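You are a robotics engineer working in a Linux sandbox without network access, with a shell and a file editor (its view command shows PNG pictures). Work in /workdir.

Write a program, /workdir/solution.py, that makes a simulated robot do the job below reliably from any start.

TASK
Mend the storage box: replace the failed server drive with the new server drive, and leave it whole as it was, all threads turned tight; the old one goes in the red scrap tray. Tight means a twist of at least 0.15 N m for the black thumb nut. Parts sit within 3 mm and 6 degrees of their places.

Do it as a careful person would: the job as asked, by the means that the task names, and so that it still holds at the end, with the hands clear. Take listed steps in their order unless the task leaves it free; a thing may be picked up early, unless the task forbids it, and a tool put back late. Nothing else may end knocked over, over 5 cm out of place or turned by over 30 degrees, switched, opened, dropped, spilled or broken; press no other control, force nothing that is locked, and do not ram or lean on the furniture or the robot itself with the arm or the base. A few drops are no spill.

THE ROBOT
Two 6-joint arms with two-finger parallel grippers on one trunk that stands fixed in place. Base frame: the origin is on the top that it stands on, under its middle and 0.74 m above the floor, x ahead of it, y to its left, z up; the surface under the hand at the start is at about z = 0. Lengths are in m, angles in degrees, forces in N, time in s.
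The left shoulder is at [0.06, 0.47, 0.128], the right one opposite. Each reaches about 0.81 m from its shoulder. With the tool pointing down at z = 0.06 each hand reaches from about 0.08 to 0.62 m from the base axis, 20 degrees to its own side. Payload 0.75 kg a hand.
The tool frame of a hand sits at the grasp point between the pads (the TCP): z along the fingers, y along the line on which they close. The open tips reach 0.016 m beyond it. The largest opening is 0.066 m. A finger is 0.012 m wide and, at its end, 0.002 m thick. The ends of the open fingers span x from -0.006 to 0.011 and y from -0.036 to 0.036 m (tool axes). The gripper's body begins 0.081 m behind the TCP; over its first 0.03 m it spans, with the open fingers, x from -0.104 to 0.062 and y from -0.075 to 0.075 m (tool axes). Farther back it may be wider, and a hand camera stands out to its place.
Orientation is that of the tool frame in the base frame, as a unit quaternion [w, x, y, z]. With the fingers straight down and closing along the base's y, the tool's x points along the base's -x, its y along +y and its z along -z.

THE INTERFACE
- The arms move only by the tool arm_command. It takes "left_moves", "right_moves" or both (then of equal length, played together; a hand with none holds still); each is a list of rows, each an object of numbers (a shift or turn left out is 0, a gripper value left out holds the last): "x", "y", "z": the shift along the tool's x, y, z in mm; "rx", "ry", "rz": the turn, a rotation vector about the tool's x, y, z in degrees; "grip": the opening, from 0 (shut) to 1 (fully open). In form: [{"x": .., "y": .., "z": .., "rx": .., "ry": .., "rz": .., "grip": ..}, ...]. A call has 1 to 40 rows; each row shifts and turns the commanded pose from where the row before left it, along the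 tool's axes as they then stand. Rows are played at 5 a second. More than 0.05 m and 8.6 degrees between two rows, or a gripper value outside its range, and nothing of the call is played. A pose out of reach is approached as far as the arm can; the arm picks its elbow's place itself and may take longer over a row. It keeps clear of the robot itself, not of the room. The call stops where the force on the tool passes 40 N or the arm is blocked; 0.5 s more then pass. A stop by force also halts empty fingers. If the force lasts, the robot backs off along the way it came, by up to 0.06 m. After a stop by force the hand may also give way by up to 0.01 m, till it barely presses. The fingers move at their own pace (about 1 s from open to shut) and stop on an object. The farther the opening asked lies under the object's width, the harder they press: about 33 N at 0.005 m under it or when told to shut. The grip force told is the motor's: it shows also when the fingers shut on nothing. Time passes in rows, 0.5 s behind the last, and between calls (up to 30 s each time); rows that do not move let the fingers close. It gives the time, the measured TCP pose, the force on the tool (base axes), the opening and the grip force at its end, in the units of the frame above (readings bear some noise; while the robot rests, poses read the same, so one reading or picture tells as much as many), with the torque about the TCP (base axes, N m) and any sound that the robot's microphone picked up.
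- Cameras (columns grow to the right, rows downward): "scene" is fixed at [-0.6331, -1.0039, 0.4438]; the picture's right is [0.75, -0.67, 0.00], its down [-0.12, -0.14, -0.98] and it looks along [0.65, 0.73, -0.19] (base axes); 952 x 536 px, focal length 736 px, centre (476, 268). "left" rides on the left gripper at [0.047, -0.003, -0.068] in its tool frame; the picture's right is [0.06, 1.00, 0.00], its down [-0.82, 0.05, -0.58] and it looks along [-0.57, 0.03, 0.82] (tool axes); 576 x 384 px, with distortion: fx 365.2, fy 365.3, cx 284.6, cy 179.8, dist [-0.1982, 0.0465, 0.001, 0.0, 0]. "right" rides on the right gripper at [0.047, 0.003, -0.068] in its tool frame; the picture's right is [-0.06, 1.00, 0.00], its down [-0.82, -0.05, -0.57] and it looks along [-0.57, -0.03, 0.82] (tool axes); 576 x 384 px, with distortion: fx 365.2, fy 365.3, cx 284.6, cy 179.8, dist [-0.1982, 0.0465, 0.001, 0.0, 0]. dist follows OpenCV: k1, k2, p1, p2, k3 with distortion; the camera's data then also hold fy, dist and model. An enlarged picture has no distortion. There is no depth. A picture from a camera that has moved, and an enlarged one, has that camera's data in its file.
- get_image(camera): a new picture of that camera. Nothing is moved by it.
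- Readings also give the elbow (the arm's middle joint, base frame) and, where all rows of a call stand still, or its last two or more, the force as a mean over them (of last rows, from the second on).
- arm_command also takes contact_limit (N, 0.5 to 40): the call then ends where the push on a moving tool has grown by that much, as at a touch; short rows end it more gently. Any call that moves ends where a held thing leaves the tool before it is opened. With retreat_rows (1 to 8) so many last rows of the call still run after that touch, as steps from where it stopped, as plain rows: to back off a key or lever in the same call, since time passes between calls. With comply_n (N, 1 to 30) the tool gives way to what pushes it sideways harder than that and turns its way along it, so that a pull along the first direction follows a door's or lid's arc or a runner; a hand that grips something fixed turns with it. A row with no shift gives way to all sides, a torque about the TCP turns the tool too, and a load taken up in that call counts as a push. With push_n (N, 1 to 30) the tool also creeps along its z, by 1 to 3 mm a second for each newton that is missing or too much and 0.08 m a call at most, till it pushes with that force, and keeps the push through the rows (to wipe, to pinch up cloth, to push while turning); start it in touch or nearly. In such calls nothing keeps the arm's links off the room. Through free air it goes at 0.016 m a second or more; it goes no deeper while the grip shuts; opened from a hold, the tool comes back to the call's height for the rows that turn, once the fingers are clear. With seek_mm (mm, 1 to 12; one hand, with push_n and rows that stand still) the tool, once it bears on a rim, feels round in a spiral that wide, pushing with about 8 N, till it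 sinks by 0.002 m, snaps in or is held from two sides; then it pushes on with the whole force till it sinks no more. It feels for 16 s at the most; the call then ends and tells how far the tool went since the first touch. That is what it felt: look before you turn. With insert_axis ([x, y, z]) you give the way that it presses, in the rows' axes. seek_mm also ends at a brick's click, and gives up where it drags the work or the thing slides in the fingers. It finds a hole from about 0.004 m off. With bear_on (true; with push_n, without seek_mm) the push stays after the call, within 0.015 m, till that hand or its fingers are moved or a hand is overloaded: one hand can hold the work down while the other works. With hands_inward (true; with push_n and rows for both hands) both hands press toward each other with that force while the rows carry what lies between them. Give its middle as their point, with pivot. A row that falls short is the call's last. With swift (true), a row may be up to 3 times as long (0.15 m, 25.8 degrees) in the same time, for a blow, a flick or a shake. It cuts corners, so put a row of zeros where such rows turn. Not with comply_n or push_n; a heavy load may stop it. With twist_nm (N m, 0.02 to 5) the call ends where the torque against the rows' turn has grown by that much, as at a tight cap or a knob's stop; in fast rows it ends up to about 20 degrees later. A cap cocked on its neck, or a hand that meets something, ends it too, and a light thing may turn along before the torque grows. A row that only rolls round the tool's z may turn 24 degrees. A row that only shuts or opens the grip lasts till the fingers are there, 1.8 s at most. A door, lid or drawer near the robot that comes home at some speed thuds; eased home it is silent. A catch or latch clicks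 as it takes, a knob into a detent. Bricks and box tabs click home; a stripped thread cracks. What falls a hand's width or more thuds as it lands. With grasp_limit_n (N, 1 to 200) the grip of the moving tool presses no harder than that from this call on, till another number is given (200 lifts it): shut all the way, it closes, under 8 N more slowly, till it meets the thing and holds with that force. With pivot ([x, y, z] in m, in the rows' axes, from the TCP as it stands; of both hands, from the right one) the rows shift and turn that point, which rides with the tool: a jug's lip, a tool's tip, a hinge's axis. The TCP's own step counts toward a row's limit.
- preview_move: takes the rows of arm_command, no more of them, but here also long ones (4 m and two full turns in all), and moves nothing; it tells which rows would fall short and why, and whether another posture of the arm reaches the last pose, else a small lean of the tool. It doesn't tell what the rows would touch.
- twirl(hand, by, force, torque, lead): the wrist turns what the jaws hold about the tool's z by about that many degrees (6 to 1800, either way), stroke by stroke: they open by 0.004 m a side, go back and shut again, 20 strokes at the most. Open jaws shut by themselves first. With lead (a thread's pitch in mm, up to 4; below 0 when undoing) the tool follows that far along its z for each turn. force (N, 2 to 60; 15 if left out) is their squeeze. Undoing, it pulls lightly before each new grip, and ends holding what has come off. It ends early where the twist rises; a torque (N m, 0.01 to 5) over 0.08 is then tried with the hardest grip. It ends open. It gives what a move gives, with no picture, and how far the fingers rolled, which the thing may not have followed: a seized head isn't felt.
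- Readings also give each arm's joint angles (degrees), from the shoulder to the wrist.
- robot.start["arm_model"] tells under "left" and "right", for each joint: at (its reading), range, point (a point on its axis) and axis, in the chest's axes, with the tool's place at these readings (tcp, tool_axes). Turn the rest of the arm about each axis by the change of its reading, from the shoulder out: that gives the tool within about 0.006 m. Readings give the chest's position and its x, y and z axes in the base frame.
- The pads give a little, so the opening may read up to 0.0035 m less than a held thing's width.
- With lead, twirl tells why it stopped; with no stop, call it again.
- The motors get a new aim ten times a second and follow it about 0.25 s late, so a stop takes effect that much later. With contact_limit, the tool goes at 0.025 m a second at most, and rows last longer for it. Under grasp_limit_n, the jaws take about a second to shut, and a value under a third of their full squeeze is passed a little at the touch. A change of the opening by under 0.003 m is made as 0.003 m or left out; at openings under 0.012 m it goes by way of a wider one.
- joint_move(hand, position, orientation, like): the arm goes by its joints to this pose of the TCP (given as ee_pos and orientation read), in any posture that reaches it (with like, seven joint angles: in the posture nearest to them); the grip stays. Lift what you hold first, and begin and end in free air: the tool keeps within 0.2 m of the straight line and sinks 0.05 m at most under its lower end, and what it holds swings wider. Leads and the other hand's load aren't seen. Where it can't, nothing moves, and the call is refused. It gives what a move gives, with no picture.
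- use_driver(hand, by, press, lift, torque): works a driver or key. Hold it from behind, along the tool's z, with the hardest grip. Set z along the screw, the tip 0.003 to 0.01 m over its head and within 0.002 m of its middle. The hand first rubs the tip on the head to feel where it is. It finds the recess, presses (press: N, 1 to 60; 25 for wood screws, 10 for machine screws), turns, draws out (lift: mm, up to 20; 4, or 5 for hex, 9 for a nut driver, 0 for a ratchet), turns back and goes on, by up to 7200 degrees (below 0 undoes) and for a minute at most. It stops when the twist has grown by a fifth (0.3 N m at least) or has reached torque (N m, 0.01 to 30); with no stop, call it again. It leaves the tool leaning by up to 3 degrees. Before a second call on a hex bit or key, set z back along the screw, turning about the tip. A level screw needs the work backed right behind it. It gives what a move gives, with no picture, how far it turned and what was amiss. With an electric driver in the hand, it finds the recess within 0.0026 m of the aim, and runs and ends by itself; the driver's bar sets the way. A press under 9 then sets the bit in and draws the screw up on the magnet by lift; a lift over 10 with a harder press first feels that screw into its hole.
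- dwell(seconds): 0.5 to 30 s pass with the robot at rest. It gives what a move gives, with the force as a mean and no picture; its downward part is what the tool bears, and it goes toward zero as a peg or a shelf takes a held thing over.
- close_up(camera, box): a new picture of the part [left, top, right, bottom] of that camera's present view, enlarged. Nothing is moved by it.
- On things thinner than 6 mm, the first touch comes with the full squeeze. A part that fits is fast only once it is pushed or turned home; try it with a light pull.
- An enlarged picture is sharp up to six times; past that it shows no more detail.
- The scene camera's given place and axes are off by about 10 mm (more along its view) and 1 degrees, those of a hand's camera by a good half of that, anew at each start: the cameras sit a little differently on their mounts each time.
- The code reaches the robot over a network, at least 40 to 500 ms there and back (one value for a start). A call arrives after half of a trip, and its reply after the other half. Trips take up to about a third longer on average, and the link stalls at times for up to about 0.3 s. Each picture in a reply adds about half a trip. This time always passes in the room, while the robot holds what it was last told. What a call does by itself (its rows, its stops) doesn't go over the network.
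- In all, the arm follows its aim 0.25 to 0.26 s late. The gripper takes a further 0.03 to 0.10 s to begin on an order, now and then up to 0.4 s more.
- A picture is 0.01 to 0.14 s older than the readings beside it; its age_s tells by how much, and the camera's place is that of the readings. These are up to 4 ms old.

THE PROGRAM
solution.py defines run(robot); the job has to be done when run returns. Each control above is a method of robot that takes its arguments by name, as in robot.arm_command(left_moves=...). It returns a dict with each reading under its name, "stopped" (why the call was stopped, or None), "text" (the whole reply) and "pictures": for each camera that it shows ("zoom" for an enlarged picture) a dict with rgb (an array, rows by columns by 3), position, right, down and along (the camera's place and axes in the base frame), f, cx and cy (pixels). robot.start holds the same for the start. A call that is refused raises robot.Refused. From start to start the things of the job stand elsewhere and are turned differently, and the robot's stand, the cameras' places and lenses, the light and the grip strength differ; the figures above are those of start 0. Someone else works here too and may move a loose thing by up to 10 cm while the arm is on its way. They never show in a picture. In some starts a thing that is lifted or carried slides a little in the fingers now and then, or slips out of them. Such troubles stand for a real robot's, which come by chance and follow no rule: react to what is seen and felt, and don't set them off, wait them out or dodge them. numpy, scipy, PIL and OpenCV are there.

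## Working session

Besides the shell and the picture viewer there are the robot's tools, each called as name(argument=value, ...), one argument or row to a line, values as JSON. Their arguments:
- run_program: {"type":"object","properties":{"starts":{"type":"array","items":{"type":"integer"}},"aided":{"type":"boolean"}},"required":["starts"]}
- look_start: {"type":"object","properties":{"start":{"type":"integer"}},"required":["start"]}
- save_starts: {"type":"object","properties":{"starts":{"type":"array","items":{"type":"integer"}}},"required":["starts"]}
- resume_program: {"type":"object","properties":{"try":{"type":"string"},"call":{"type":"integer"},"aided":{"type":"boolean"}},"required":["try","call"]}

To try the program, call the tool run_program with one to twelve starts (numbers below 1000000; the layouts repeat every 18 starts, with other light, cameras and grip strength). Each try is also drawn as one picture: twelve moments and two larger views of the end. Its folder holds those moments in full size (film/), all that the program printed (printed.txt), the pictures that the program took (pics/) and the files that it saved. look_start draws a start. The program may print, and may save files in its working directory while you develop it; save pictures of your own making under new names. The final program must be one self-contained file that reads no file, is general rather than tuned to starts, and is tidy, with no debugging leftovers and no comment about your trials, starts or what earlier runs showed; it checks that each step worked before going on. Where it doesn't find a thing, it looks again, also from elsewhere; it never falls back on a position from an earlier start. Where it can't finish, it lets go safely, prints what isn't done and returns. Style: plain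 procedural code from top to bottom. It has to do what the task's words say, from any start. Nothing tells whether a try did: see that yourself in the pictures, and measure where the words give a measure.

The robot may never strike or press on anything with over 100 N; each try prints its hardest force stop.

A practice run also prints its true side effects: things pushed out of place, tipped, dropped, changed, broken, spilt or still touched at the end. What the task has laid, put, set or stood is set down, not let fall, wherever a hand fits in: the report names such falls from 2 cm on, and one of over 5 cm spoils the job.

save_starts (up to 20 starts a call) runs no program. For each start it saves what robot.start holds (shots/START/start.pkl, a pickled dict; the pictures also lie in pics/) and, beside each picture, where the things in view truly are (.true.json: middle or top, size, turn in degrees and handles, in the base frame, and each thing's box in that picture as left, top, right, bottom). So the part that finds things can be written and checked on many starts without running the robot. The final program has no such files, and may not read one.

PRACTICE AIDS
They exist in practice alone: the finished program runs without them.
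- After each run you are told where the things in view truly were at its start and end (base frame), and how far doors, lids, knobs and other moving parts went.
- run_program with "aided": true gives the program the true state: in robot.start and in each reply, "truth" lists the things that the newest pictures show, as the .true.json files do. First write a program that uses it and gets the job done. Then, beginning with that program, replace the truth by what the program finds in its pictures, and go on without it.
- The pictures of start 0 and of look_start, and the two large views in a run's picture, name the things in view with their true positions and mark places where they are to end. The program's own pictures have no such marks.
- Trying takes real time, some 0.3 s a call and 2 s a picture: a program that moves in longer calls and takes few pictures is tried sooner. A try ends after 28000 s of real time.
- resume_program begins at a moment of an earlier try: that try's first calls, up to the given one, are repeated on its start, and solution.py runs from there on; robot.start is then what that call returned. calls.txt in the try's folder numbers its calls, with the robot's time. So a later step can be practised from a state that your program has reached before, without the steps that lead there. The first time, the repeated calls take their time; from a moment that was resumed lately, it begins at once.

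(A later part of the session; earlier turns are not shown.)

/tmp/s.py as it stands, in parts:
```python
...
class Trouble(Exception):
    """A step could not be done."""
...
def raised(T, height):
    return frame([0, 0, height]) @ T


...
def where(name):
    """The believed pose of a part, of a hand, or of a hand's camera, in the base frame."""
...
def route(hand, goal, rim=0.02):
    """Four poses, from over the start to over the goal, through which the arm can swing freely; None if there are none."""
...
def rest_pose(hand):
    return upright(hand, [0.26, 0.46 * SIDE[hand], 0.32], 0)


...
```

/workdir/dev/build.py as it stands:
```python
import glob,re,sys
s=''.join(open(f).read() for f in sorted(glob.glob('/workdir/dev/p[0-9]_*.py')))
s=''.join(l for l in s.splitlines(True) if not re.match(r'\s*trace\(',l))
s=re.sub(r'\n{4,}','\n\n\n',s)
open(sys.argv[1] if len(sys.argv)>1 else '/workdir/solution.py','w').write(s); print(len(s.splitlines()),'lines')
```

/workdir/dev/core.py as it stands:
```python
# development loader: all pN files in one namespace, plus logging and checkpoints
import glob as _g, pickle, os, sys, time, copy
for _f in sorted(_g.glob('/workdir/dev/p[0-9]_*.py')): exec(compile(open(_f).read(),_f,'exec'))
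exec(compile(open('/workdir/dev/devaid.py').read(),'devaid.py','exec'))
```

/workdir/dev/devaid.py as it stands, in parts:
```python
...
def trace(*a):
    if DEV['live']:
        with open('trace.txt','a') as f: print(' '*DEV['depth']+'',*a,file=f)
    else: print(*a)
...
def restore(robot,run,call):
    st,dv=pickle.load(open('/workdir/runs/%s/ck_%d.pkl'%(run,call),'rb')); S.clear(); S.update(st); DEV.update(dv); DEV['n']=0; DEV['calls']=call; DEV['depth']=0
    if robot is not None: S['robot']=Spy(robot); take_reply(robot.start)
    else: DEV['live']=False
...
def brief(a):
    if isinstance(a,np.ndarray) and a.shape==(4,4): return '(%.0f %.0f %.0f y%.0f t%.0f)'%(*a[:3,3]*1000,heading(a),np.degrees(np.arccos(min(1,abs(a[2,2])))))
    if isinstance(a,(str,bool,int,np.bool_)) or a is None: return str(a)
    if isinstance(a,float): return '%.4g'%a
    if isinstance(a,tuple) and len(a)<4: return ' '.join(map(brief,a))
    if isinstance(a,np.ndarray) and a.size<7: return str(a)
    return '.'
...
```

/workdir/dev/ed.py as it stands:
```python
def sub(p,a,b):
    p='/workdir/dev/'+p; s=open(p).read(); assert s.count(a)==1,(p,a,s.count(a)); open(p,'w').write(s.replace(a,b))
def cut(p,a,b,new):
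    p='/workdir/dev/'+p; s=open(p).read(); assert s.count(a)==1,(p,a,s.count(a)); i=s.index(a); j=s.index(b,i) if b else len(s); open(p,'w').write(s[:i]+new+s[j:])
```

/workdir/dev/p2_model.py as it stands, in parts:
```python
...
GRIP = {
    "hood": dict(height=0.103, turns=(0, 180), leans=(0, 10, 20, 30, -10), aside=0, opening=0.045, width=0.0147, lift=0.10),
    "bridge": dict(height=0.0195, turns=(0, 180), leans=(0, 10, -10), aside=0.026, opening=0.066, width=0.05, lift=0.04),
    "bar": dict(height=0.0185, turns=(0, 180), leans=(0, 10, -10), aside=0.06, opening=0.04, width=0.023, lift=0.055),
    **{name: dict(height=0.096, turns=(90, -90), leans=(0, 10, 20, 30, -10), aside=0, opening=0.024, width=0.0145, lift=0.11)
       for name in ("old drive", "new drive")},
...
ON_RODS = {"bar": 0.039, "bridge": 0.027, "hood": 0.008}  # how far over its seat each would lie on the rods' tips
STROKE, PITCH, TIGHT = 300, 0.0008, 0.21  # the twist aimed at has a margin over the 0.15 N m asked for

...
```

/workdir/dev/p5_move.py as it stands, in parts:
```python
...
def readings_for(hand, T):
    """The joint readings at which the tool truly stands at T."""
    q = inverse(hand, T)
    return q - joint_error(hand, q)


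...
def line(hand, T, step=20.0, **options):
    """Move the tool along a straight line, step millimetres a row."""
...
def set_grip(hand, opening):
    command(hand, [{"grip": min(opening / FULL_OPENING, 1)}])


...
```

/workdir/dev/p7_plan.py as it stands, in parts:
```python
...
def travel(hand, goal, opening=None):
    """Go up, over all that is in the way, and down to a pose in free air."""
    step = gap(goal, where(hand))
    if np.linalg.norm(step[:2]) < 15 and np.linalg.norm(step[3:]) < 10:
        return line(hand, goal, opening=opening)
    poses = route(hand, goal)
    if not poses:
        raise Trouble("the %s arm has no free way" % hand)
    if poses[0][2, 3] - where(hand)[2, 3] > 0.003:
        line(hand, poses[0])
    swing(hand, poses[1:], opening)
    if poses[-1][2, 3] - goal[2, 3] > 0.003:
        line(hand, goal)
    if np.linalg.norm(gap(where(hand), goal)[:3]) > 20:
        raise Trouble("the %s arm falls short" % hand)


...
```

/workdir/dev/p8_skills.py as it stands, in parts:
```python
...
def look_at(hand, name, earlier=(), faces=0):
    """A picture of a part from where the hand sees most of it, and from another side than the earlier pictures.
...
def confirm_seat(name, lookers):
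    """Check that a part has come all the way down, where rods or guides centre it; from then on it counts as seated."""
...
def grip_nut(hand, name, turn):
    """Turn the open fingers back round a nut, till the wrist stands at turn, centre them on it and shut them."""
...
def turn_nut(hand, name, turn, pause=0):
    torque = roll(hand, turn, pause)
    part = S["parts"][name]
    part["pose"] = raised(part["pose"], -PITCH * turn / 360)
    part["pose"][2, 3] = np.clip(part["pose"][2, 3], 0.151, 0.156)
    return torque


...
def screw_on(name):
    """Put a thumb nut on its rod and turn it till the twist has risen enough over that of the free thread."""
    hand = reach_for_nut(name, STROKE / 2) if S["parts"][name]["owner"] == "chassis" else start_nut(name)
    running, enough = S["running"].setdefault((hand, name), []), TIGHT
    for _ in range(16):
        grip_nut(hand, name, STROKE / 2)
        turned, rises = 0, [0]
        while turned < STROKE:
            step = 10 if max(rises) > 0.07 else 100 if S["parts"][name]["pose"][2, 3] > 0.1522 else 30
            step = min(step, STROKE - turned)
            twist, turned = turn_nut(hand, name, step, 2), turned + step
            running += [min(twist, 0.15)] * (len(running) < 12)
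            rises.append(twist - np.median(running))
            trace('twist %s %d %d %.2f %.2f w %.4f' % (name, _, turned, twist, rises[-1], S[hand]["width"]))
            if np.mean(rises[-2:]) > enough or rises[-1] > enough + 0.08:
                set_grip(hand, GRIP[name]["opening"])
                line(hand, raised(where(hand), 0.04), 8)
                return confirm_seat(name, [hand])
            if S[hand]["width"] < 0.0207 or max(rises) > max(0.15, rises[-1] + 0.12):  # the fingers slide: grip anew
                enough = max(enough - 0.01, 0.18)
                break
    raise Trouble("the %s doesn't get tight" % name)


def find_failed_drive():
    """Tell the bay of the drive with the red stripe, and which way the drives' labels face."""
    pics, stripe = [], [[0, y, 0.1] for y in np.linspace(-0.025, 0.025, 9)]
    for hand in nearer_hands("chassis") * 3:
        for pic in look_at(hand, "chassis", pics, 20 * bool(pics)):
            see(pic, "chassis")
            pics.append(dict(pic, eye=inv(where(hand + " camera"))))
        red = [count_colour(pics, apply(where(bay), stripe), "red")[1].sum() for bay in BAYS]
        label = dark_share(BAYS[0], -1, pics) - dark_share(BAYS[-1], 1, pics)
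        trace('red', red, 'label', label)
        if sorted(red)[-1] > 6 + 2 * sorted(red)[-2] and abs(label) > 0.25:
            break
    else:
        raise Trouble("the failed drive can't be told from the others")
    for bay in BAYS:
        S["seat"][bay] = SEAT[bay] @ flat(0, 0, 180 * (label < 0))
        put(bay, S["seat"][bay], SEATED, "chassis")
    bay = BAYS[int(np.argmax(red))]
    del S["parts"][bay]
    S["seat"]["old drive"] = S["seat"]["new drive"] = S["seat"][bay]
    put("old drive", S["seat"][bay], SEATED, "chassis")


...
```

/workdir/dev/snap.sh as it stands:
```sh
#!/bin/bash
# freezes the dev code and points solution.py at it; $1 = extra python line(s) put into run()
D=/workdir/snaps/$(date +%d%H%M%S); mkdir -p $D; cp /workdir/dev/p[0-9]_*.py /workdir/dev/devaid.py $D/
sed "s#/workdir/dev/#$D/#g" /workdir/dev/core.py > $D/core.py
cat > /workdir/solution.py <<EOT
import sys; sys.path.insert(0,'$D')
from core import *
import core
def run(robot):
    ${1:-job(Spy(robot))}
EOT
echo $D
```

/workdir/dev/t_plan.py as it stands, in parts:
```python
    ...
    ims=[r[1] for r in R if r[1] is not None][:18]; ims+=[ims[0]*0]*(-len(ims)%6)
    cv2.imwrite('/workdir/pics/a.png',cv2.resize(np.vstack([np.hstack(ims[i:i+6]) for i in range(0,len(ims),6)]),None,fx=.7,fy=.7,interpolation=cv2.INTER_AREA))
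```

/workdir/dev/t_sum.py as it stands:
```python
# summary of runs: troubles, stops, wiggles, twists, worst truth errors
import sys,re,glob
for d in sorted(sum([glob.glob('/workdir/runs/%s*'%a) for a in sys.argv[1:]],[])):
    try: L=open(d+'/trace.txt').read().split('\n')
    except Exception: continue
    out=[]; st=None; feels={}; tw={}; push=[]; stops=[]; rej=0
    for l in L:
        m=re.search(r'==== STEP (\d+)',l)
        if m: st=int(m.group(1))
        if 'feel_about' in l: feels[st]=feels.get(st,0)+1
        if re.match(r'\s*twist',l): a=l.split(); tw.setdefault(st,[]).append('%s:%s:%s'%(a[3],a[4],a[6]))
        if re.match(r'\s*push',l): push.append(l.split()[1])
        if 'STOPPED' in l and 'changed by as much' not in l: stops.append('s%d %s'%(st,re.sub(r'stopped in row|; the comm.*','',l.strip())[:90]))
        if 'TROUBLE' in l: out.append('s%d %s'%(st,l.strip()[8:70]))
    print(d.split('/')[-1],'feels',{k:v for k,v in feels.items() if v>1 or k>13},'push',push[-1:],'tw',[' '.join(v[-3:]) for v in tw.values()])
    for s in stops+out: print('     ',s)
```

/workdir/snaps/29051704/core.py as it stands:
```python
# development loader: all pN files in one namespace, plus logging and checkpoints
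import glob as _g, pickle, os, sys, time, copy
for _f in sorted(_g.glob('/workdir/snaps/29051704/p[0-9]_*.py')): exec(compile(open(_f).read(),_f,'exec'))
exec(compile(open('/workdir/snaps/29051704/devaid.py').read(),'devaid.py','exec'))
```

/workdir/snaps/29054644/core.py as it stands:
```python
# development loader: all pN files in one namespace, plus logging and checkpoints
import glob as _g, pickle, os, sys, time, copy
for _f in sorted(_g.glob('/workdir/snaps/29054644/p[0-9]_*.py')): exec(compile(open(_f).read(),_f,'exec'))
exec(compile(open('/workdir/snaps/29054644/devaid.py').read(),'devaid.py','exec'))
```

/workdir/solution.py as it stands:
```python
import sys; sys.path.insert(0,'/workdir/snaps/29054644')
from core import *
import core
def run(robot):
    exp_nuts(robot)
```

run_program(
  starts=[9],
  aided=true,
)

```text
start 9: the program ran to its end; ended at 1164 s after 661 calls; force stops 0; side effects: none; picture: runs/040_start9/film.png
truly, at the start (base frame, m): storage box chassis middle [0.216, -0.059, 0.079], turned -107.0 degrees; storage box hood middle [0.216, -0.059, 0.125], turned -107.0 degrees; new server drive middle [0.158, -0.295, 0.054], turned -90.0 degrees; black thumb nut middle [0.243, 0.027, 0.158], turned -107.0 degrees; black thumb nut middle [0.19, -0.145, 0.158], turned -107.0 degrees; scrap tray top [0.193, 0.195, 0.004], turned -90.0 degrees; leaflet middle [0.606, -0.254, 0.133], turned -89.0 degrees; red scrap tray middle [0.193, 0.195, 0.018], turned -90.0 degrees
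truly, at the end (base frame, m): storage box chassis middle [0.216, -0.059, 0.079], turned -106.0 degrees; storage box hood middle [0.215, -0.058, 0.125], turned -106.0 degrees; new server drive middle [0.158, -0.295, 0.054], turned -90.0 degrees; black thumb nut middle [0.241, 0.028, 0.159], turned 45.0 degrees; black thumb nut middle [0.19, -0.145, 0.158], turned -87.0 degrees; scrap tray top [0.193, 0.195, 0.004], turned -90.0 degrees; red scrap tray middle [0.193, 0.195, 0.018], turned -90.0 degrees
start [('humb nut', [0.243, 0.027, 0.158], None, -107.0, 0), ('humb nut', [0.19, -0.145, 0.158], None, -107.0, 0), ('box hood', [0.216, -0.059, 0.125], None, -107.0, 0)]
{'name': 'black thumb nut', 'centre': [0.243, 0.027, 0.158], 'size': [0.024, 0.024, 0.015], 'yaw': -107.0, 'tilt': 0, 'foot_top_z': [0.151, 0.166]}
tightened original left nut [('humb nut', [0.243, 0.027, 0.158], None, 86.0, 0), ('humb nut', [0.19, -0.145, 0.158], None, -107.0, 0), ('box hood', [0.216, -0.059, 0.125], None, -107.0, 0)]
tightened original right nut [('humb nut', [0.243, 0.027, 0.158], None, 86.0, 0), ('humb nut', [0.19, -0.145, 0.158], None, 164.0, 0), ('box hood', [0.216, -0.059, 0.124], None, -107.0, 0)]
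Trouble: the right nut isn't where it was
refitted right nut [('humb nut', [0.428, 0.183, 0.008], None, -145.0, 0), ('humb nut', [0.19, -0.145, 0.158], None, 131.0, 0), ('box hood', [0.216, -0.059, 0.125], None, -107.0, 0)]
refitted left nut [('humb nut', [0.241, 0.028, 0.158], None, -97.0, 0), ('humb nut', [0.19, -0.145, 0.158], None, 133.0, 0), ('box hood', [0.216, -0.058, 0.124], None, -107.0, 0)]
undo left nut [-0.18, -0.15, -0.18, -0.18, -0.18, -0.17, -0.15, -0.16, -0.11, -0.19, -0.14, -0.17, -0.14, -0.15]
undone [('humb nut', [0.241, 0.028, 0.159], None, 45.0, 0), ('humb nut', [0.19, -0.145, 0.158], None, 133.0, 0), ('box hood', [0.216, -0.058, 0.125], None, -106.0, 0)]
undo right nut [-0.21, -0.24, -0.18, -0.19, -0.22, -0.23, -0.31, -0.21, -0.18, -0.21, -0.17, -0.17, -0.19, -0.19]
undone [('humb nut', [0.241, 0.028, 0.159], None, 45.0, 0), ('humb nut', [0.19, -0.145, 0.158], None, -87.0, 0), ('box hood', [0.215, -0.058, 0.125], None, -106.0, 0)]
```

```bash
cd /workdir; grep -h " twist \|==== \|nut down" runs/040_start9/trace.txt | awk '/twist/{ if ($4!=s||$2!=n) printf "\n%s s%s:", $2,$4; s=$4;n=$2; printf " %s:%s",$5,$6; next}{printf "\n%s",$0}' | cut -c1-330; echo; for r in 9 11 20; do echo; grep -h " twist " runs/039_start$r/trace.txt | awk '$4>=5{ if ($4!=s||$2!=n) printf "\n%s s%s:", $2,$4; s=$4;n=$2; printf " %s:%s",$5,$6}' | cut -c1-330; done
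```

```text
 ==== STEP 0 getting ready #0 t0
 ==== STEP 1 finding the things #13 t16
left s0: 30:0.18 60:0.23 70:0.23 80:0.25 90:0.30 100:0.31 110:0.32 120:0.34 130:0.30 140:0.32 150:0.33 160:0.36 170:0.40
right s0: 30:0.23 40:0.24 50:0.25 60:0.29 70:0.29 80:0.39 90:0.36
  nut down [ -0.9   0.8   3.9   0.3  -0.3 -33.3] [1.1, 3.6, -3.5] 100:0.06 200:0.11 300:0.08
right s1: 100:0.08 200:0.07 300:0.06
right s2: 100:0.08 200:0.09 300:0.09
right s3: 100:0.09 200:0.11 300:0.06
right s4: 100:0.12 200:0.12 300:0.09
right s5: 30:0.07 60:0.10 90:0.07 120:0.07 150:0.14 180:0.10 210:0.07 240:0.05 270:0.11 300:0.05
right s6: 30:0.06 60:0.10 90:0.10 120:0.12 150:0.14 180:0.10 210:0.09 240:0.14 270:0.29 280:0.28 290:0.22 300:0.17
right s7: 30:0.30 40:0.23 50:0.24 60:0.04
right s8: 30:0.37 40:0.34
  nut down [  -0.6    0.     5.3   -0.     1.  -170.3] [0.0, 0.0, -1.7]
  nut down [  -0.1    0.2    3.6    0.7    1.  -170.4] [0.7, -3.4, -0.5]
  nut down [  -0.     0.     3.5    0.6    1.1 -170.4] [1.2, -0.7, -1.5]
left s0: 100:0.10 200:0.09 300:0.12
left s1: 100:0.12 200:0.08 300:0.08
left s2: 100:0.12 200:0.10 300:0.09
left s3: 100:0.13 200:0.10 300:0.13
left s4: 100:0.13 200:0.07 300:0.10
left s5: 30:0.12 60:0.08 90:0.11 120:0.13 150:0.13 180:0.14 210:0.08 240:0.11 270:0.13 300:0.19
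left s6: 30:0.20 60:0.23 70:0.20 80:0.28 90:0.34 100:0.21
left s7: 30:0.62



left s5: 30:0.11 60:0.08 90:0.09 120:0.11 150:0.06 180:0.10 210:0.10 240:0.09 270:0.13 300:0.11
left s6: 30:0.08 60:0.10 90:0.10 120:0.11 150:0.14 180:0.14 210:0.18 220:0.13 230:0.18 240:0.22 250:0.27 260:0.29 270:0.37
right s5: 30:0.10 60:0.07 90:0.11 120:0.12 150:0.14 180:0.10 210:0.14 240:0.15 250:0.23 260:0.25 270:0.28 280:0.30


left s5: 30:0.07 60:0.04 90:0.08 120:0.07 150:0.08 180:0.09 210:0.06 240:0.07 270:0.10 300:0.12
left s6: 30:0.12 60:0.14 90:0.15 120:0.12 150:0.15 180:0.08 210:0.16 220:0.19 230:0.18 240:0.22 250:0.27 260:0.26 270:0.31 280:0.39
right s5: 30:0.08 60:0.10 90:0.12 120:0.10 150:0.11 180:0.16 190:0.16 200:0.19 210:0.20 220:0.19 230:0.21 240:0.27 250:0.24 260:0.26 270:0.26 280:0.29 290:0.33


left s5: 30:0.10 60:0.11 90:0.06 120:0.04 150:0.11 180:0.08 210:0.09 240:0.08 270:0.13 300:0.12
left s6: 30:0.09 60:0.13 90:0.11 120:0.13 150:0.13 180:0.15 210:0.24 220:0.25 230:0.28 240:0.28 250:0.24 260:0.40
right s5: 30:0.16 60:0.12 90:0.12 120:0.11 150:0.16 160:0.19 170:0.14 180:0.20 190:0.18 200:0.11 210:0.22 220:0.21 230:0.24 240:0.15 250:0.17 260:0.25 270:0.26 280:0.25 290:0.30 300:0.30
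right s6: 30:0.34 40:0.38
```

```bash
cd /workdir; ls runs/035_start0 | head -20; cat runs/035_start0/printed.txt | cut -c1-400 | head -40; cat runs/034_start0/printed.txt | cut -c1-300 | head -30
```

```text
calls.txt
film
film.png
fit001.jpg
fit002.jpg
fit003.jpg
fit004.jpg
fit005.jpg
fit006.jpg
fit007.jpg
fit008.jpg
fit009.jpg
fit010.jpg
pic001.pkl
pic002.pkl
pic003.pkl
pic004.pkl
pic005.pkl
pic006.pkl
pic007.pkl
left nut 20/19:0.11 40/40:0.16 50/50:0.12 60/60:0.17 70/70:0.14 80/80:0.19 90/91:0.19 100/101:0.18 110/111:0.19 120/121:0.20 130/131:0.24 140/141:0.25 150/151:0.23 160/161:0.23 170/171:0.30 180/181:0.32 190/190:0.33 200/198:0.31 210/200:0.26 220/205:0.30 230/211:0.22 240/211:0.23 250/212:0.37 260/222:0.44 z 0.158
right nut 20/14:0.15 30/24:0.20 40/33:0.20 50/43:0.23 60/53:0.26 70/62:0.27 80/71:0.28 90/81:0.30 100/90:0.36 110/100:0.35 120/109:0.33 130/118:0.35 140/122:0.36 150/122:0.28 160/131:0.34 170/140:0.38 180/147:0.29 190/147:0.24 200/148:0.35 210/157:0.39 220/165:0.45 z 0.158
left nut 3/0:0.33 6/1:0.31 9/1:0.31 12/1:0.31 22/1:0.19 32/1:0.13 42/2:0.40 z 0.158
Traceback (most recent call last):
  File "solution.py", line 28, in run
    onto('left',L,150); ramp('left',L,[3]*4+[10]*3,0.40); grip_nut('left',L,-150); ramp('left',L,und); off('left',L)
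                                                                                   ~~~~^^^^^^^^^^^^^^
  File "solution.py", line 16, in ramp
    t=(roll(hand,s,2)+2*tw(hand,2))/3; tot+=s
       ~~~~^^^^^^^^^^
  File "/workdir/dev/p5_move.py", line 166, in roll
    command(hand, [{"rz": turn / n}] * n + [{"rz": 0}] * pause)
    ~~~~~~~^^^^^^^^^^^^^^^^^^^^^^^^^^^^^^^^^^^^^^^^^^^^^^^^^^^^
  File "/workdir/dev/p5_move.py", line 81, in command
    raise Trouble("the %s arm was stopped: %s" % (hand, stopped))
core.Trouble: the left arm was stopped: stopped in row 3 (left hand): the held thing left the tool; the commanded pose is now the measured one
left nut -5/-5:-0.11 -10/-11:-0.09 -20/-21:-0.09 -30/-32:-0.09 -40/-42:-0.10 -50/-52:-0.10 -60/-62:-0.11 -70/-72:-0.09 -80/-83:-0.12 -90/-93:-0.09 -110/-113:-0.08 -130/-133:-0.10 -150/-153:-0.08 -170/-174:-0.09 -210/-214:-0.10 -250/-254:-0.09 -290/-294:-0.07 z 0.159
right nut -5/-4:-0.11 -10/-9:-0.09 -20/-19:-0.09 -30/-29:-0.11 -40/-40:-0.08 -50/-49:-0.10 -60/-59:-0.11 -70/-69:-0.08 -80/-79:-0.07 -90/-89:-0.11 -110/-109:-0.11 -130/-129:-0.10 -150/-149:-0.10 -170/-169:-0.10 -210/-209:-0.11 -250/-250:-0.09 -290/-289:-0.10 z 0.159
left nut 40/39:0.07 80/79:0.07 120/118:0.07 140/138:0.09 160/158:0.09 170/168:0.09 180/178:0.08 190/188:0.02 200/197:0.07 210/207:0.05 220/217:0.04 230/226:0.02 240/236:0.07 250/246:0.08 260/253:0.06 270/262:0.03 280/272:0.06 290/281:0.06 300/291:0.05 310/301:0.05 320/311:0.04 z 0.158
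right nut 40/39:0.10 80/80:0.11 120/120:0.10 140/140:0.12 160/160:0.12 170/170:0.11 180/181:0.12 190/191:0.10 200/201:0.09 210/211:0.12 220/221:0.13 230/231:0.13 240/241:0.14 250/251:0.14 260/261:0.18 270/271:0.17 280/281:0.17 290/291:0.16 300/301:0.19 310/311:0.15 320/321:0.17 z 0.158
left nut -5/-5:-0.10 -10/-10:-0.11 -20/-20:-0.11 -30/-30:-0.08 -40/-40:-0.09 -50/-50:-0.09 -60/-60:-0.10 -70/-70:-0.09 -80/-80:-0.10 -90/-90:-0.07 -110/-110:-0.08 -130/-130:-0.05 z 0.159
right nut -5/-5:-0.13 -10/-11:-0.14 -20/-21:-0.11 -30/-32:-0.13 -40/-42:-0.16 -50/-52:-0.11 -60/-63:-0.12 -70/-73:-0.11 -80/-84:-0.13 -90/-95:-0.10 -110/-115:-0.09 -130/-135:-0.09 z 0.159
```

```bash
cd /workdir; sed -n 257,263p runs/039_start12/calls.txt | cut -c1-250; cd dev; export OMP_NUM_THREADS=1; python3 - <<'EOF'
from core import *
import core
restore(None,'039_start12',261)
print('q',S['right']['q'],'at',brief(where('right')))
qe=S['right']['q'].copy(); We=where('right')
restore(None,'039_start12',258)
S['robot']=None
def fake(hand,goal,opening=None):
    print('goal',brief(goal),readings_for(hand,goal),'miss',gap(We,goal))
    for T in route(hand,goal): print('  via',brief(T),readings_for(hand,T))
    raise SystemExit
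core.travel=fake
S['left']['q']=readings_for('left',rest_pose('left'))
look_at('right','chassis')
EOF
```

```text
257 512.0 s get_image
258 512.4 s get_image
259 516.6 s arm_command
260 524.1 s arm_command
261 524.3 s get_image
262 529.7 s arm_command
263 535.3 s arm_command
q [ 89.7  13.8  52.   -7.8 116.5  67.7] at (85 -71 331 y-160 t6)
goal (81 -79 350 y-160 t5) [ 89.6  12.   50.7  -6.6 117.3  67.3] miss [  3.    7.9 -18.6  -2.3  -1.1  -0.7]
  via (288 -678 286 y-180 t0) [-42.   -8.3  88.6  -1.5 101.7 -42.2]
  via (401 -467 312 y-173 t2) [  1.9  -1.6  75.9  -3.2 106.9  -5.7]
  via (327 -216 334 y-166 t3) [ 45.7   5.2  63.3  -4.9 112.1  30.8]
  via (81 -79 350 y-160 t5) [ 89.6  12.   50.7  -6.6 117.3  67.3]
```

```bash
cd /workdir/dev; export OMP_NUM_THREADS=1 OPENBLAS_NUM_THREADS=1; python3 - <<'EOF'
from ed import *
sub('p7_plan.py','''    if poses[-1][2, 3] - goal[2, 3] > 0.003:
        line(hand, goal)
    if np.linalg.norm(gap(where(hand), goal)[:3]) > 20:''','''    if np.linalg.norm(gap(where(hand), goal)[:3]) > 10:
        line(hand, goal)
    if np.linalg.norm(gap(where(hand), goal)[:3]) > 25:''')
cut('p8_skills.py','''    running, enough = S["running"]''','def find_failed_drive','''    running, enough, rises = S["running"].setdefault((hand, name), []), TIGHT, [0, 0]
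    for _ in range(16):
        grip_nut(hand, name, STROKE / 2)
        turned, peak = 0, 0
        while turned < STROKE:
            step = 10 if max(rises[-4:]) > 0.07 else 100 if S["parts"][name]["pose"][2, 3] > 0.1522 else 30
            step = min(step, STROKE - turned)
            twist, turned = turn_nut(hand, name, step, 2), turned + step
            running += [min(twist, 0.15)] * (len(running) < 12)
            rises.append(twist - np.median(running))
            peak = max(peak, rises[-1])
            trace('twist %s %d %d %.2f %.2f w %.4f' % (name, _, turned, twist, rises[-1], S[hand]["width"]))
            if sorted(rises)[-3] > enough:  # single readings are noisy
                set_grip(hand, GRIP[name]["opening"])
                line(hand, raised(where(hand), 0.04), 8)
                return confirm_seat(name, [hand])
            if S[hand]["width"] < 0.0207 or peak > max(0.15, rises[-1] + 0.12):  # the fingers slide: grip anew
                enough = max(enough - 0.015, 0.18)
                break
    raise Trouble("the %s doesn't get tight" % name)


''')
sub('p2_model.py','300, 0.0008, 0.21 ','300, 0.0008, 0.235 ')
EOF
python3 build.py; cp ../solution.py ../safe_01.py
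```

```text
1753 lines
```

run_program(
  starts=[54,55],
)

```text
start 54: the program ran to its end; ended at 2305 s after 996 calls; force stops 0; side effects: none; picture: runs/041_start54/film.png
truly, at the start (base frame, m): storage box chassis middle [0.154, 0.017, 0.079], turned -76.0 degrees; storage box hood middle [0.154, 0.017, 0.125], turned -76.0 degrees; new server drive middle [0.158, -0.245, 0.054], turned -90.0 degrees; black thumb nut middle [0.132, 0.105, 0.158], turned -76.0 degrees; black thumb nut middle [0.176, -0.07, 0.158], turned -76.0 degrees; red scrap tray middle [0.193, 0.245, 0.018], turned -90.0 degrees; leaflet middle [0.457, -0.28, 0.133], turned -93.0 degrees
truly, at the end (base frame, m): storage box chassis middle [0.154, 0.017, 0.079], turned -76.0 degrees; storage box hood middle [0.155, 0.017, 0.125], turned -76.0 degrees; black thumb nut middle [0.362, -0.68, 0.008], turned -68.0 degrees; failed server drive middle [0.193, 0.245, 0.054], turned -90.0 degrees; scrap tray top [0.193, 0.245, 0.004], turned -90.0 degrees; leaflet middle [0.457, -0.28, 0.133], turned -93.0 degrees; red scrap tray middle [0.193, 0.245, 0.018], turned -90.0 degrees
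Trouble: the hood isn't in its place
Trouble: the hood doesn't go onto the rods
Trouble: the left nut can't be found
Trouble: the left nut can't be found
Trouble: the left nut can't be found
Trouble: the left nut can't be found
Not done: tightening the left nut, tightening the right nut, drawing back the hands

start 55: the program ran to its end; ended at 2145 s after 1116 calls; force stops 0; side effects: none; picture: runs/041_start55/film.png
truly, at the start (base frame, m): storage box chassis middle [0.199, -0.046, 0.079], turned -81.0 degrees; storage box hood middle [0.199, -0.046, 0.125], turned -81.0 degrees; new server drive middle [0.158, -0.245, 0.054], turned -90.0 degrees; black thumb nut middle [0.185, 0.043, 0.158], turned -81.0 degrees; black thumb nut middle [0.212, -0.135, 0.158], turned -81.0 degrees; leaflet middle [0.51, -0.297, 0.133], turned -104.0 degrees; red scrap tray middle [0.193, 0.245, 0.018], turned -90.0 degrees
truly, at the end (base frame, m): storage box chassis middle [0.198, -0.047, 0.079], turned -82.0 degrees; storage box hood middle [0.197, -0.048, 0.125], turned -82.0 degrees; black thumb nut middle [0.185, 0.042, 0.158], turned -36.0 degrees; black thumb nut middle [0.211, -0.136, 0.159], turned 92.0 degrees; failed server drive middle [0.198, 0.244, 0.054], turned -90.0 degrees; leaflet middle [0.51, -0.297, 0.133], turned -104.0 degrees; red scrap tray middle [0.193, 0.245, 0.018], turned -90.0 degrees
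Trouble: the bar doesn't go onto the rods
Trouble: the bar doesn't go onto the rods
Trouble: the bar doesn't go onto the rods
The box is mended.
```

View /workdir/runs/041_start54/film.png

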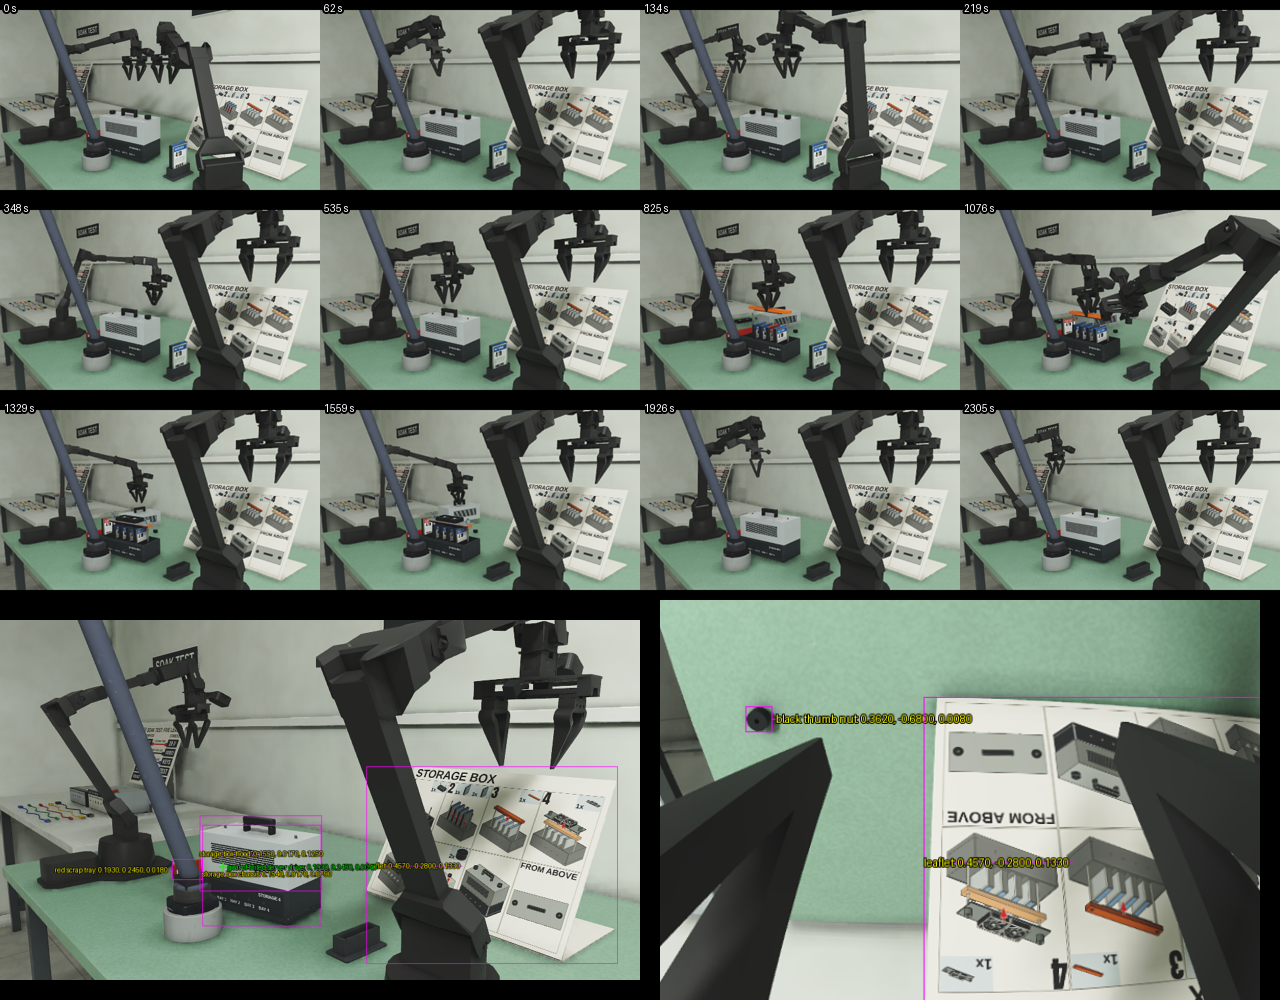

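```bash
cd /workdir; ls runs/041_start54 runs/041_start54/pics | head -30; ls runs/041_start54/pics | wc -l; dev/snap.sh
```

```text
runs/041_start54:
calls.txt
film
film.png
pics
printed.txt
solution.py

runs/041_start54/pics:
000_left.json
000_left.png
000_right.json
000_right.png
000_scene.json
000_scene.png
005_left.json
005_left.png
007_left.json
007_left.png
013_right.json
013_right.png
015_right.json
015_right.png
018_left.json
018_left.png
020_left.json
020_left.png
023_left.json
023_left.png
025_left.json
722
/workdir/snaps/29065358
```

run_program(
  starts=[54,55],
  aided=true,
)

```text
start 54: the program ran to its end; ended at 2135 s after 986 calls; force stops 0; side effects: none; picture: runs/042_start54/film.png
truly, at the start (base frame, m): storage box chassis middle [0.154, 0.017, 0.079], turned -76.0 degrees; storage box hood middle [0.154, 0.017, 0.125], turned -76.0 degrees; new server drive middle [0.158, -0.245, 0.054], turned -90.0 degrees; black thumb nut middle [0.132, 0.105, 0.158], turned -76.0 degrees; black thumb nut middle [0.176, -0.07, 0.158], turned -76.0 degrees; red scrap tray middle [0.193, 0.245, 0.018], turned -90.0 degrees; leaflet middle [0.457, -0.28, 0.133], turned -93.0 degrees
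truly, at the end (base frame, m): storage box chassis middle [0.155, 0.018, 0.079], turned -76.0 degrees; storage box hood middle [0.154, 0.016, 0.125], turned -76.0 degrees; black thumb nut middle [0.133, 0.105, 0.158], turned -13.0 degrees; black thumb nut middle [0.176, -0.07, 0.158], turned -178.0 degrees; failed server drive middle [0.191, 0.244, 0.054], turned -90.0 degrees; scrap tray top [0.193, 0.245, 0.004], turned -90.0 degrees; leaflet middle [0.457, -0.28, 0.133], turned -93.0 degrees; red scrap tray middle [0.193, 0.245, 0.018], turned -90.0 degrees
step 6 #357 Trouble: the bridge has slipped out of the fingers
step 14 #689 Trouble: the left nut isn't where it was
The box is mended.

start 55: the program ran to its end; ended at 1583 s after 838 calls; force stops 0; side effects: none; picture: runs/042_start55/film.png
truly, at the start (base frame, m): storage box chassis middle [0.199, -0.046, 0.079], turned -81.0 degrees; storage box hood middle [0.199, -0.046, 0.125], turned -81.0 degrees; new server drive middle [0.158, -0.245, 0.054], turned -90.0 degrees; black thumb nut middle [0.185, 0.043, 0.158], turned -81.0 degrees; black thumb nut middle [0.212, -0.135, 0.158], turned -81.0 degrees; leaflet middle [0.51, -0.297, 0.133], turned -104.0 degrees; red scrap tray middle [0.193, 0.245, 0.018], turned -90.0 degrees
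truly, at the end (base frame, m): storage box chassis middle [0.199, -0.047, 0.079], turned -81.0 degrees; storage box hood middle [0.198, -0.047, 0.125], turned -81.0 degrees; black thumb nut middle [0.185, 0.042, 0.158], turned -40.0 degrees; black thumb nut middle [0.213, -0.136, 0.158], turned 87.0 degrees; failed server drive middle [0.196, 0.246, 0.054], turned -90.0 degrees; scrap tray top [0.193, 0.245, 0.004], turned -90.0 degrees; leaflet middle [0.51, -0.297, 0.133], turned -104.0 degrees; red scrap tray middle [0.193, 0.245, 0.018], turned -90.0 degrees
The box is mended.
```

```bash
cd /workdir; python3 dev/t_sum.py 042; ls runs/041_start54/pics | grep png | tail -175 | tr '\n' ' ' | sed 's/.png//g; s/_left/l/g; s/_right/r/g'
```

```text
042_start54 feels {} push ['12'] tw ['6:280:0.24 6:290:0.29 6:300:0.34', '6:50:0.23 6:60:0.37 6:70:0.38']
      s6 [357 STOPPED]  6 (left hand): the held thing left the tool
      s6 the bridge has slipped out of the fingers
      s14 the left nut isn't where it was
042_start55 feels {15: 1} push ['12'] tw ['7:20:0.21 7:30:-0.01 8:10:0.24', '7:30:0.39 7:40:0.16 8:10:0.05']
559l 561l 563l 565l 568r 570r 572r 575r 577r 579r 581r 583r 585r 587r 589r 591r 595l 598l 600l 604l 609l 610r 614l 615r 618l 619r 623l 624r 629l 632l 635l 638l 641l 645l 646r 651l 652r 656l 657r 661l 662r 669l 671l 673l 676l 679l 682l 683r 685l 686r 694l 695r 697l 698r 703l 704r 706l 707r 712l 713r 715l 716r 722l 723r 725l 726r 732l 733r 735l 736r 745l 746r 753l 758l 763l 765l 767l 770l 772l 775l 780l 781r 784l 785r 795l 796r 798l 799r 808l 809r 811l 812r 818l 819r 821l 822r 827l 828r 832l 833r 837l 839l 843l 845l 847l 849l 851l 853l 855l 857l 859l 861l 863l 865l 868r 870r 872r 874r 876r 879r 881r 883r 885r 887r 889r 891r 894l 896l 899l 901l 903l 905l 907l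 909l 911l 913l 916l 918l 920l 922l 925r 927r 929r 931r 933r 935r 937r 939r 941r 943r 945r 947r 950l 952l 956l 958l 960l 962l 964l 966l 968l 970l 972l 974l 976l 978l 981r 983r 985r 987r 989r 991r 993r 995r 997r 
```

```bash
cd /workdir; cat > dev/sp.py <<'EOF'
# mosaic of the simulator's own pictures: sp.py RUN 682l,683r cols scale gamma
import sys,cv2,numpy as np
run,ns,cols=sys.argv[1],sys.argv[2].split(','),int(sys.argv[3]); sc=float(sys.argv[4]) if len(sys.argv)>4 else 1; g=float(sys.argv[5]) if len(sys.argv)>5 else 1
ims=[]
for n in ns:
    im=cv2.imread('/workdir/runs/%s/pics/%03d_%s.png'%(run,int(n[:-1]),{'l':'left','r':'right','s':'scene'}[n[-1]])); im=cv2.resize(im,(576,384))
    im=cv2.resize((255*(im/255.)**g).astype(np.uint8),None,fx=sc,fy=sc,interpolation=cv2.INTER_AREA if sc<1 else cv2.INTER_CUBIC); cv2.putText(im,n,(5,18),0,.6,(0,255,255),2); ims.append(im)
ims+=[ims[0]*0]*(-len(ims)%cols)
cv2.imwrite('/workdir/pics/a.png',np.vstack([np.hstack(ims[i:i+cols]) for i in range(0,len(ims),cols)]))
EOF
python3 dev/sp.py 041_start54 682l,683r,694l,695r,745l,746r,753l,758l,763l,832l,833r,837l,839l,843l,845l,847l 4 0.7 0.8; sed -n 730,760p runs/041_start54/calls.txt | tr '\n' ';' | cut -c1-900
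```

```text
730 1634.3 s arm_command;731 1635.6 s arm_command;732 1636.9 s arm_command;733 1638.2 s arm_command;734 1646.1 s arm_command;735 1648.2 s arm_command;736 1648.4 s get_image;737 1648.7 s get_image;738 1650.5 s arm_command;739 1650.7 s get_image;740 1651.0 s get_image;741 1653.0 s arm_command;742 1654.3 s arm_command;743 1655.6 s arm_command;744 1656.9 s arm_command;745 1658.2 s arm_command;746 1659.5 s arm_command;747 1667.4 s arm_command;748 1669.5 s arm_command;749 1669.7 s get_image;750 1669.9 s get_image;751 1672.6 s arm_command;752 1672.8 s get_image;753 1673.1 s get_image;754 1675.2 s arm_command;755 1676.5 s arm_command;756 1677.8 s arm_command;757 1685.8 s arm_command;758 1687.9 s arm_command;759 1688.0 s get_image;760 1688.3 s get_image;
```

View /workdir/pics/a.png

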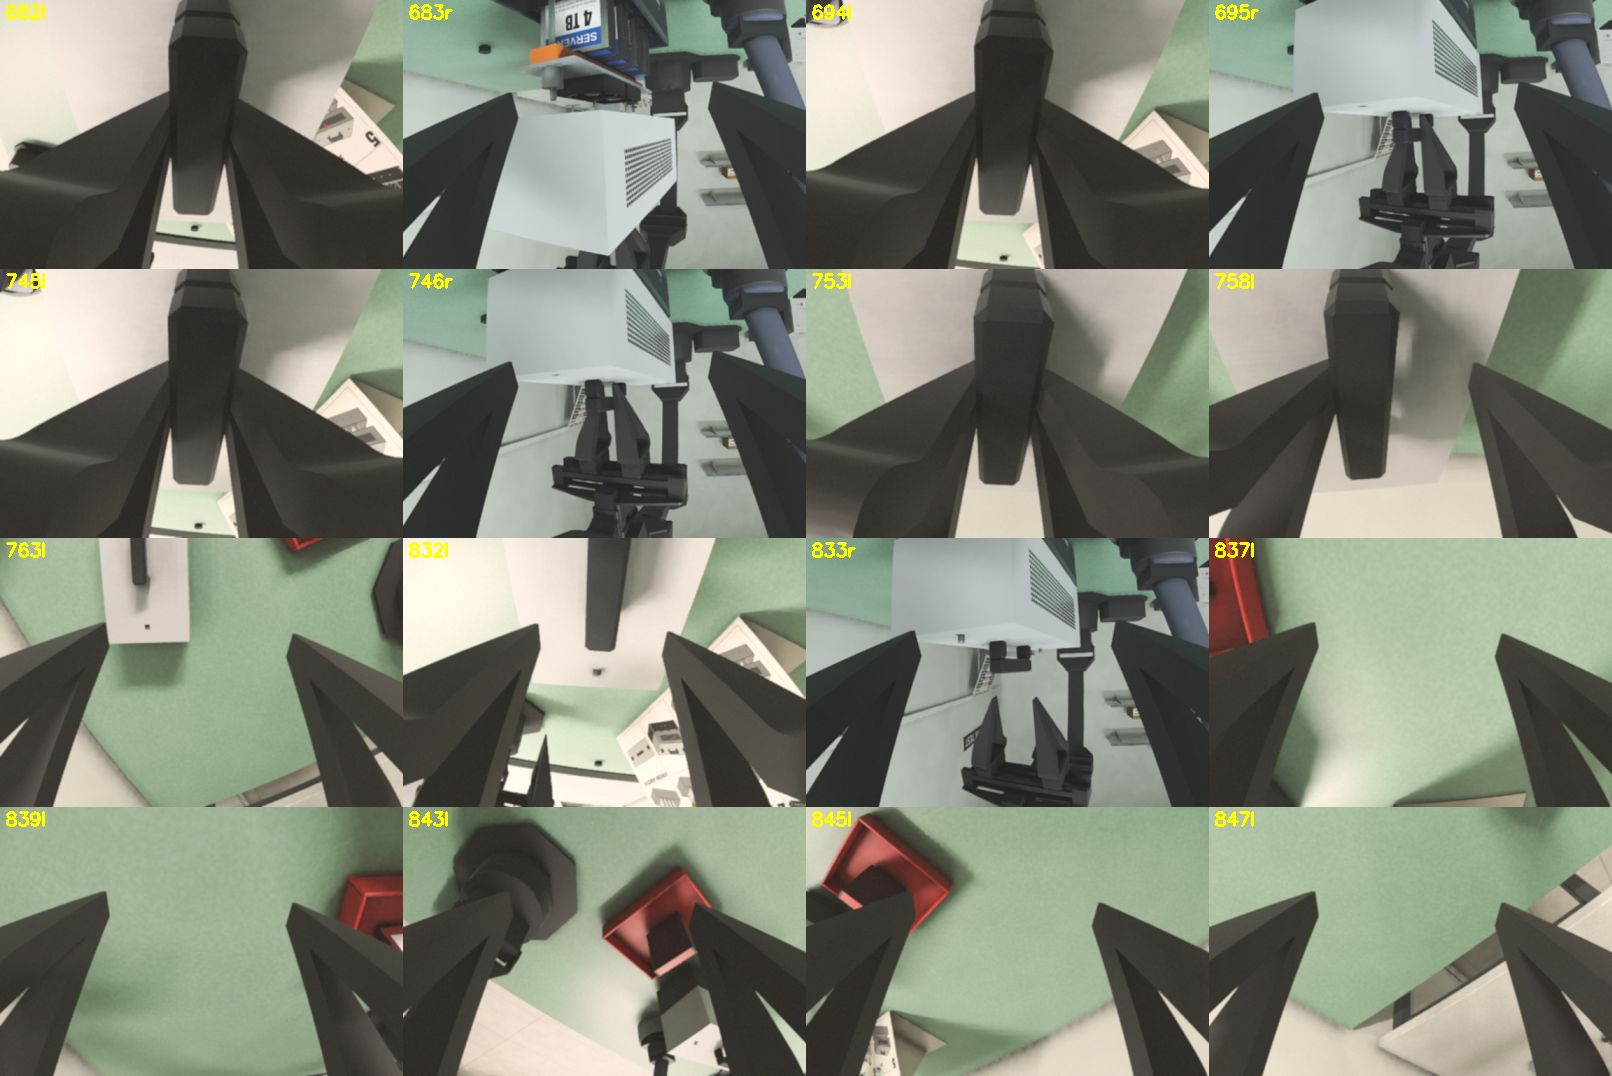

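```bash
cd /workdir; python3 dev/sp.py 041_start54 765l,767l,770l,775l,781r,785r,849l,851l,853l,855l,857l,859l,861l,863l,865l,894l,896l,877r,879r,881r 5 0.6 0.8
```

```text
[ WARN:0@0.250] global loadsave.cpp:275 findDecoder imread_('/workdir/runs/041_start54/pics/877_right.png'): can't open/read file: check file path/integrity
Traceback (most recent call last):
  File "/workdir/dev/sp.py", line 6, in <module>
    im=cv2.imread('/workdir/runs/%s/pics/%03d_%s.png'%(run,int(n[:-1]),{'l':'left','r':'right','s':'scene'}[n[-1]])); im=cv2.resize(im,(576,384))
                                                                                                                         ~~~~~~~~~~^^^^^^^^^^^^^^
cv2.error: OpenCV(4.12.0) /io/opencv/modules/imgproc/src/resize.cpp:4208: error: (-215:Assertion failed) !ssize.empty() in function 'resize'
```

View /workdir/pics/a.png

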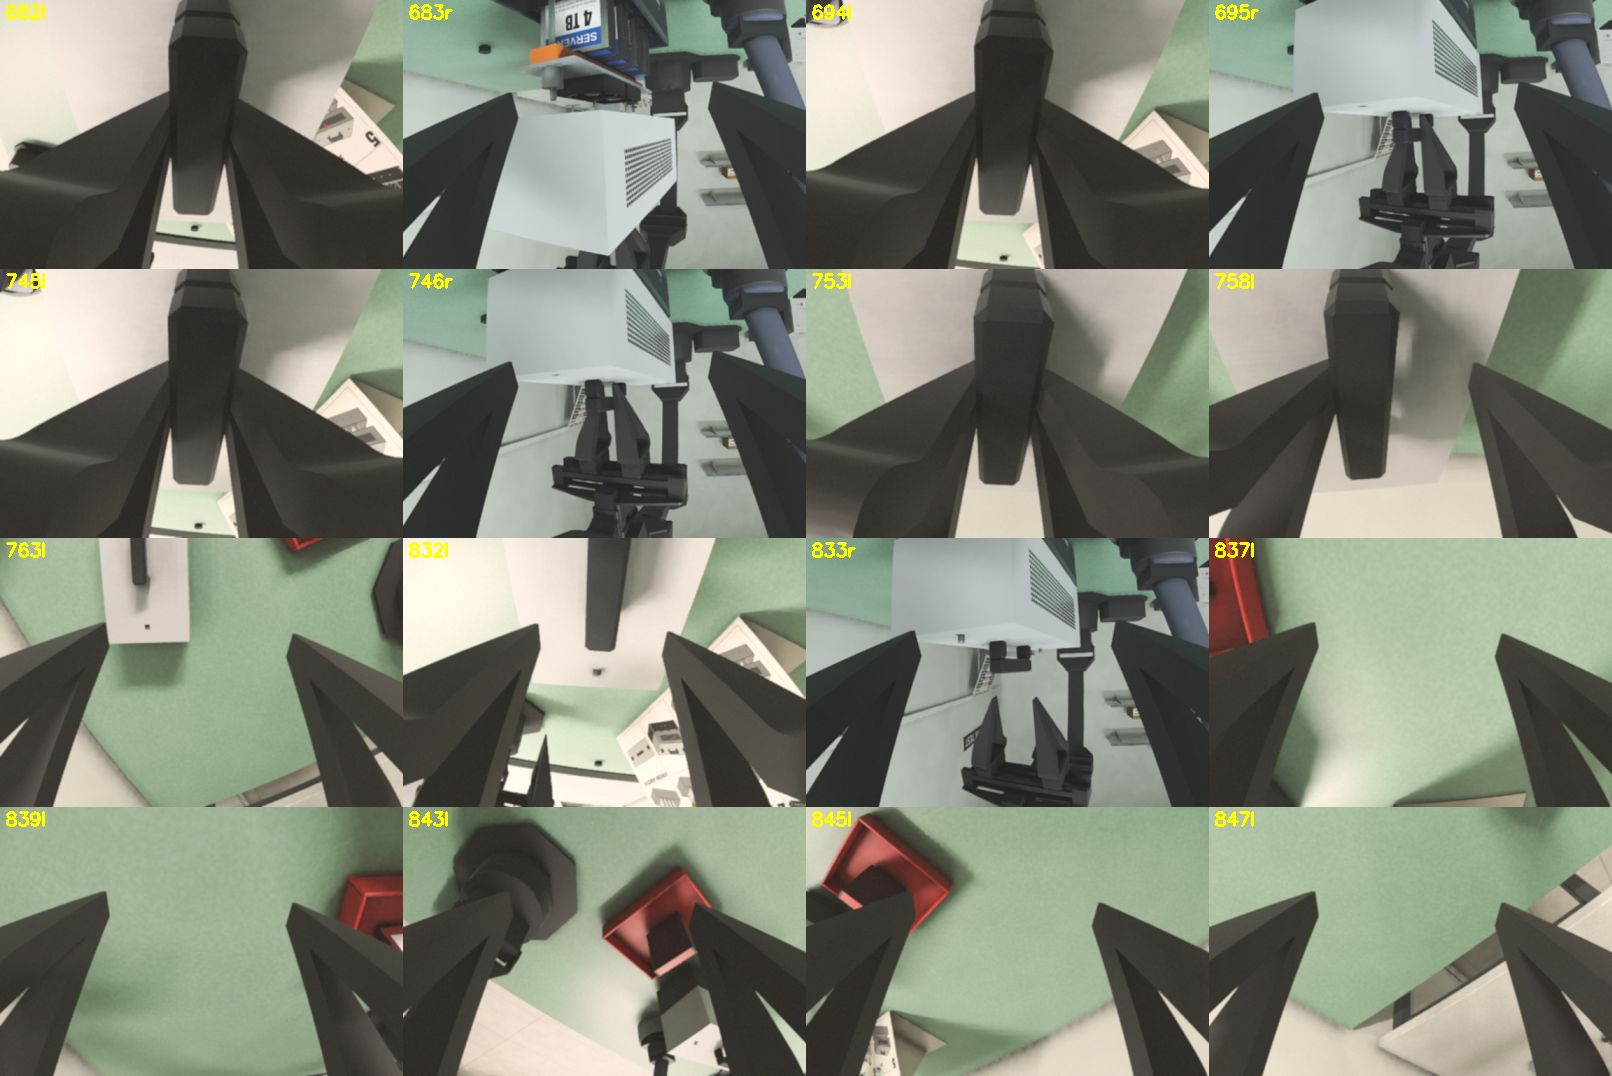

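```bash
cd /workdir; python3 dev/sp.py 041_start54 765l,767l,770l,775l,781r,785r,849l,851l,853l,855l,857l,859l,861l,863l,865l,894l,896l,885r,887r,889r 5 0.6 0.8 && echo ok
```

```text
ok
```

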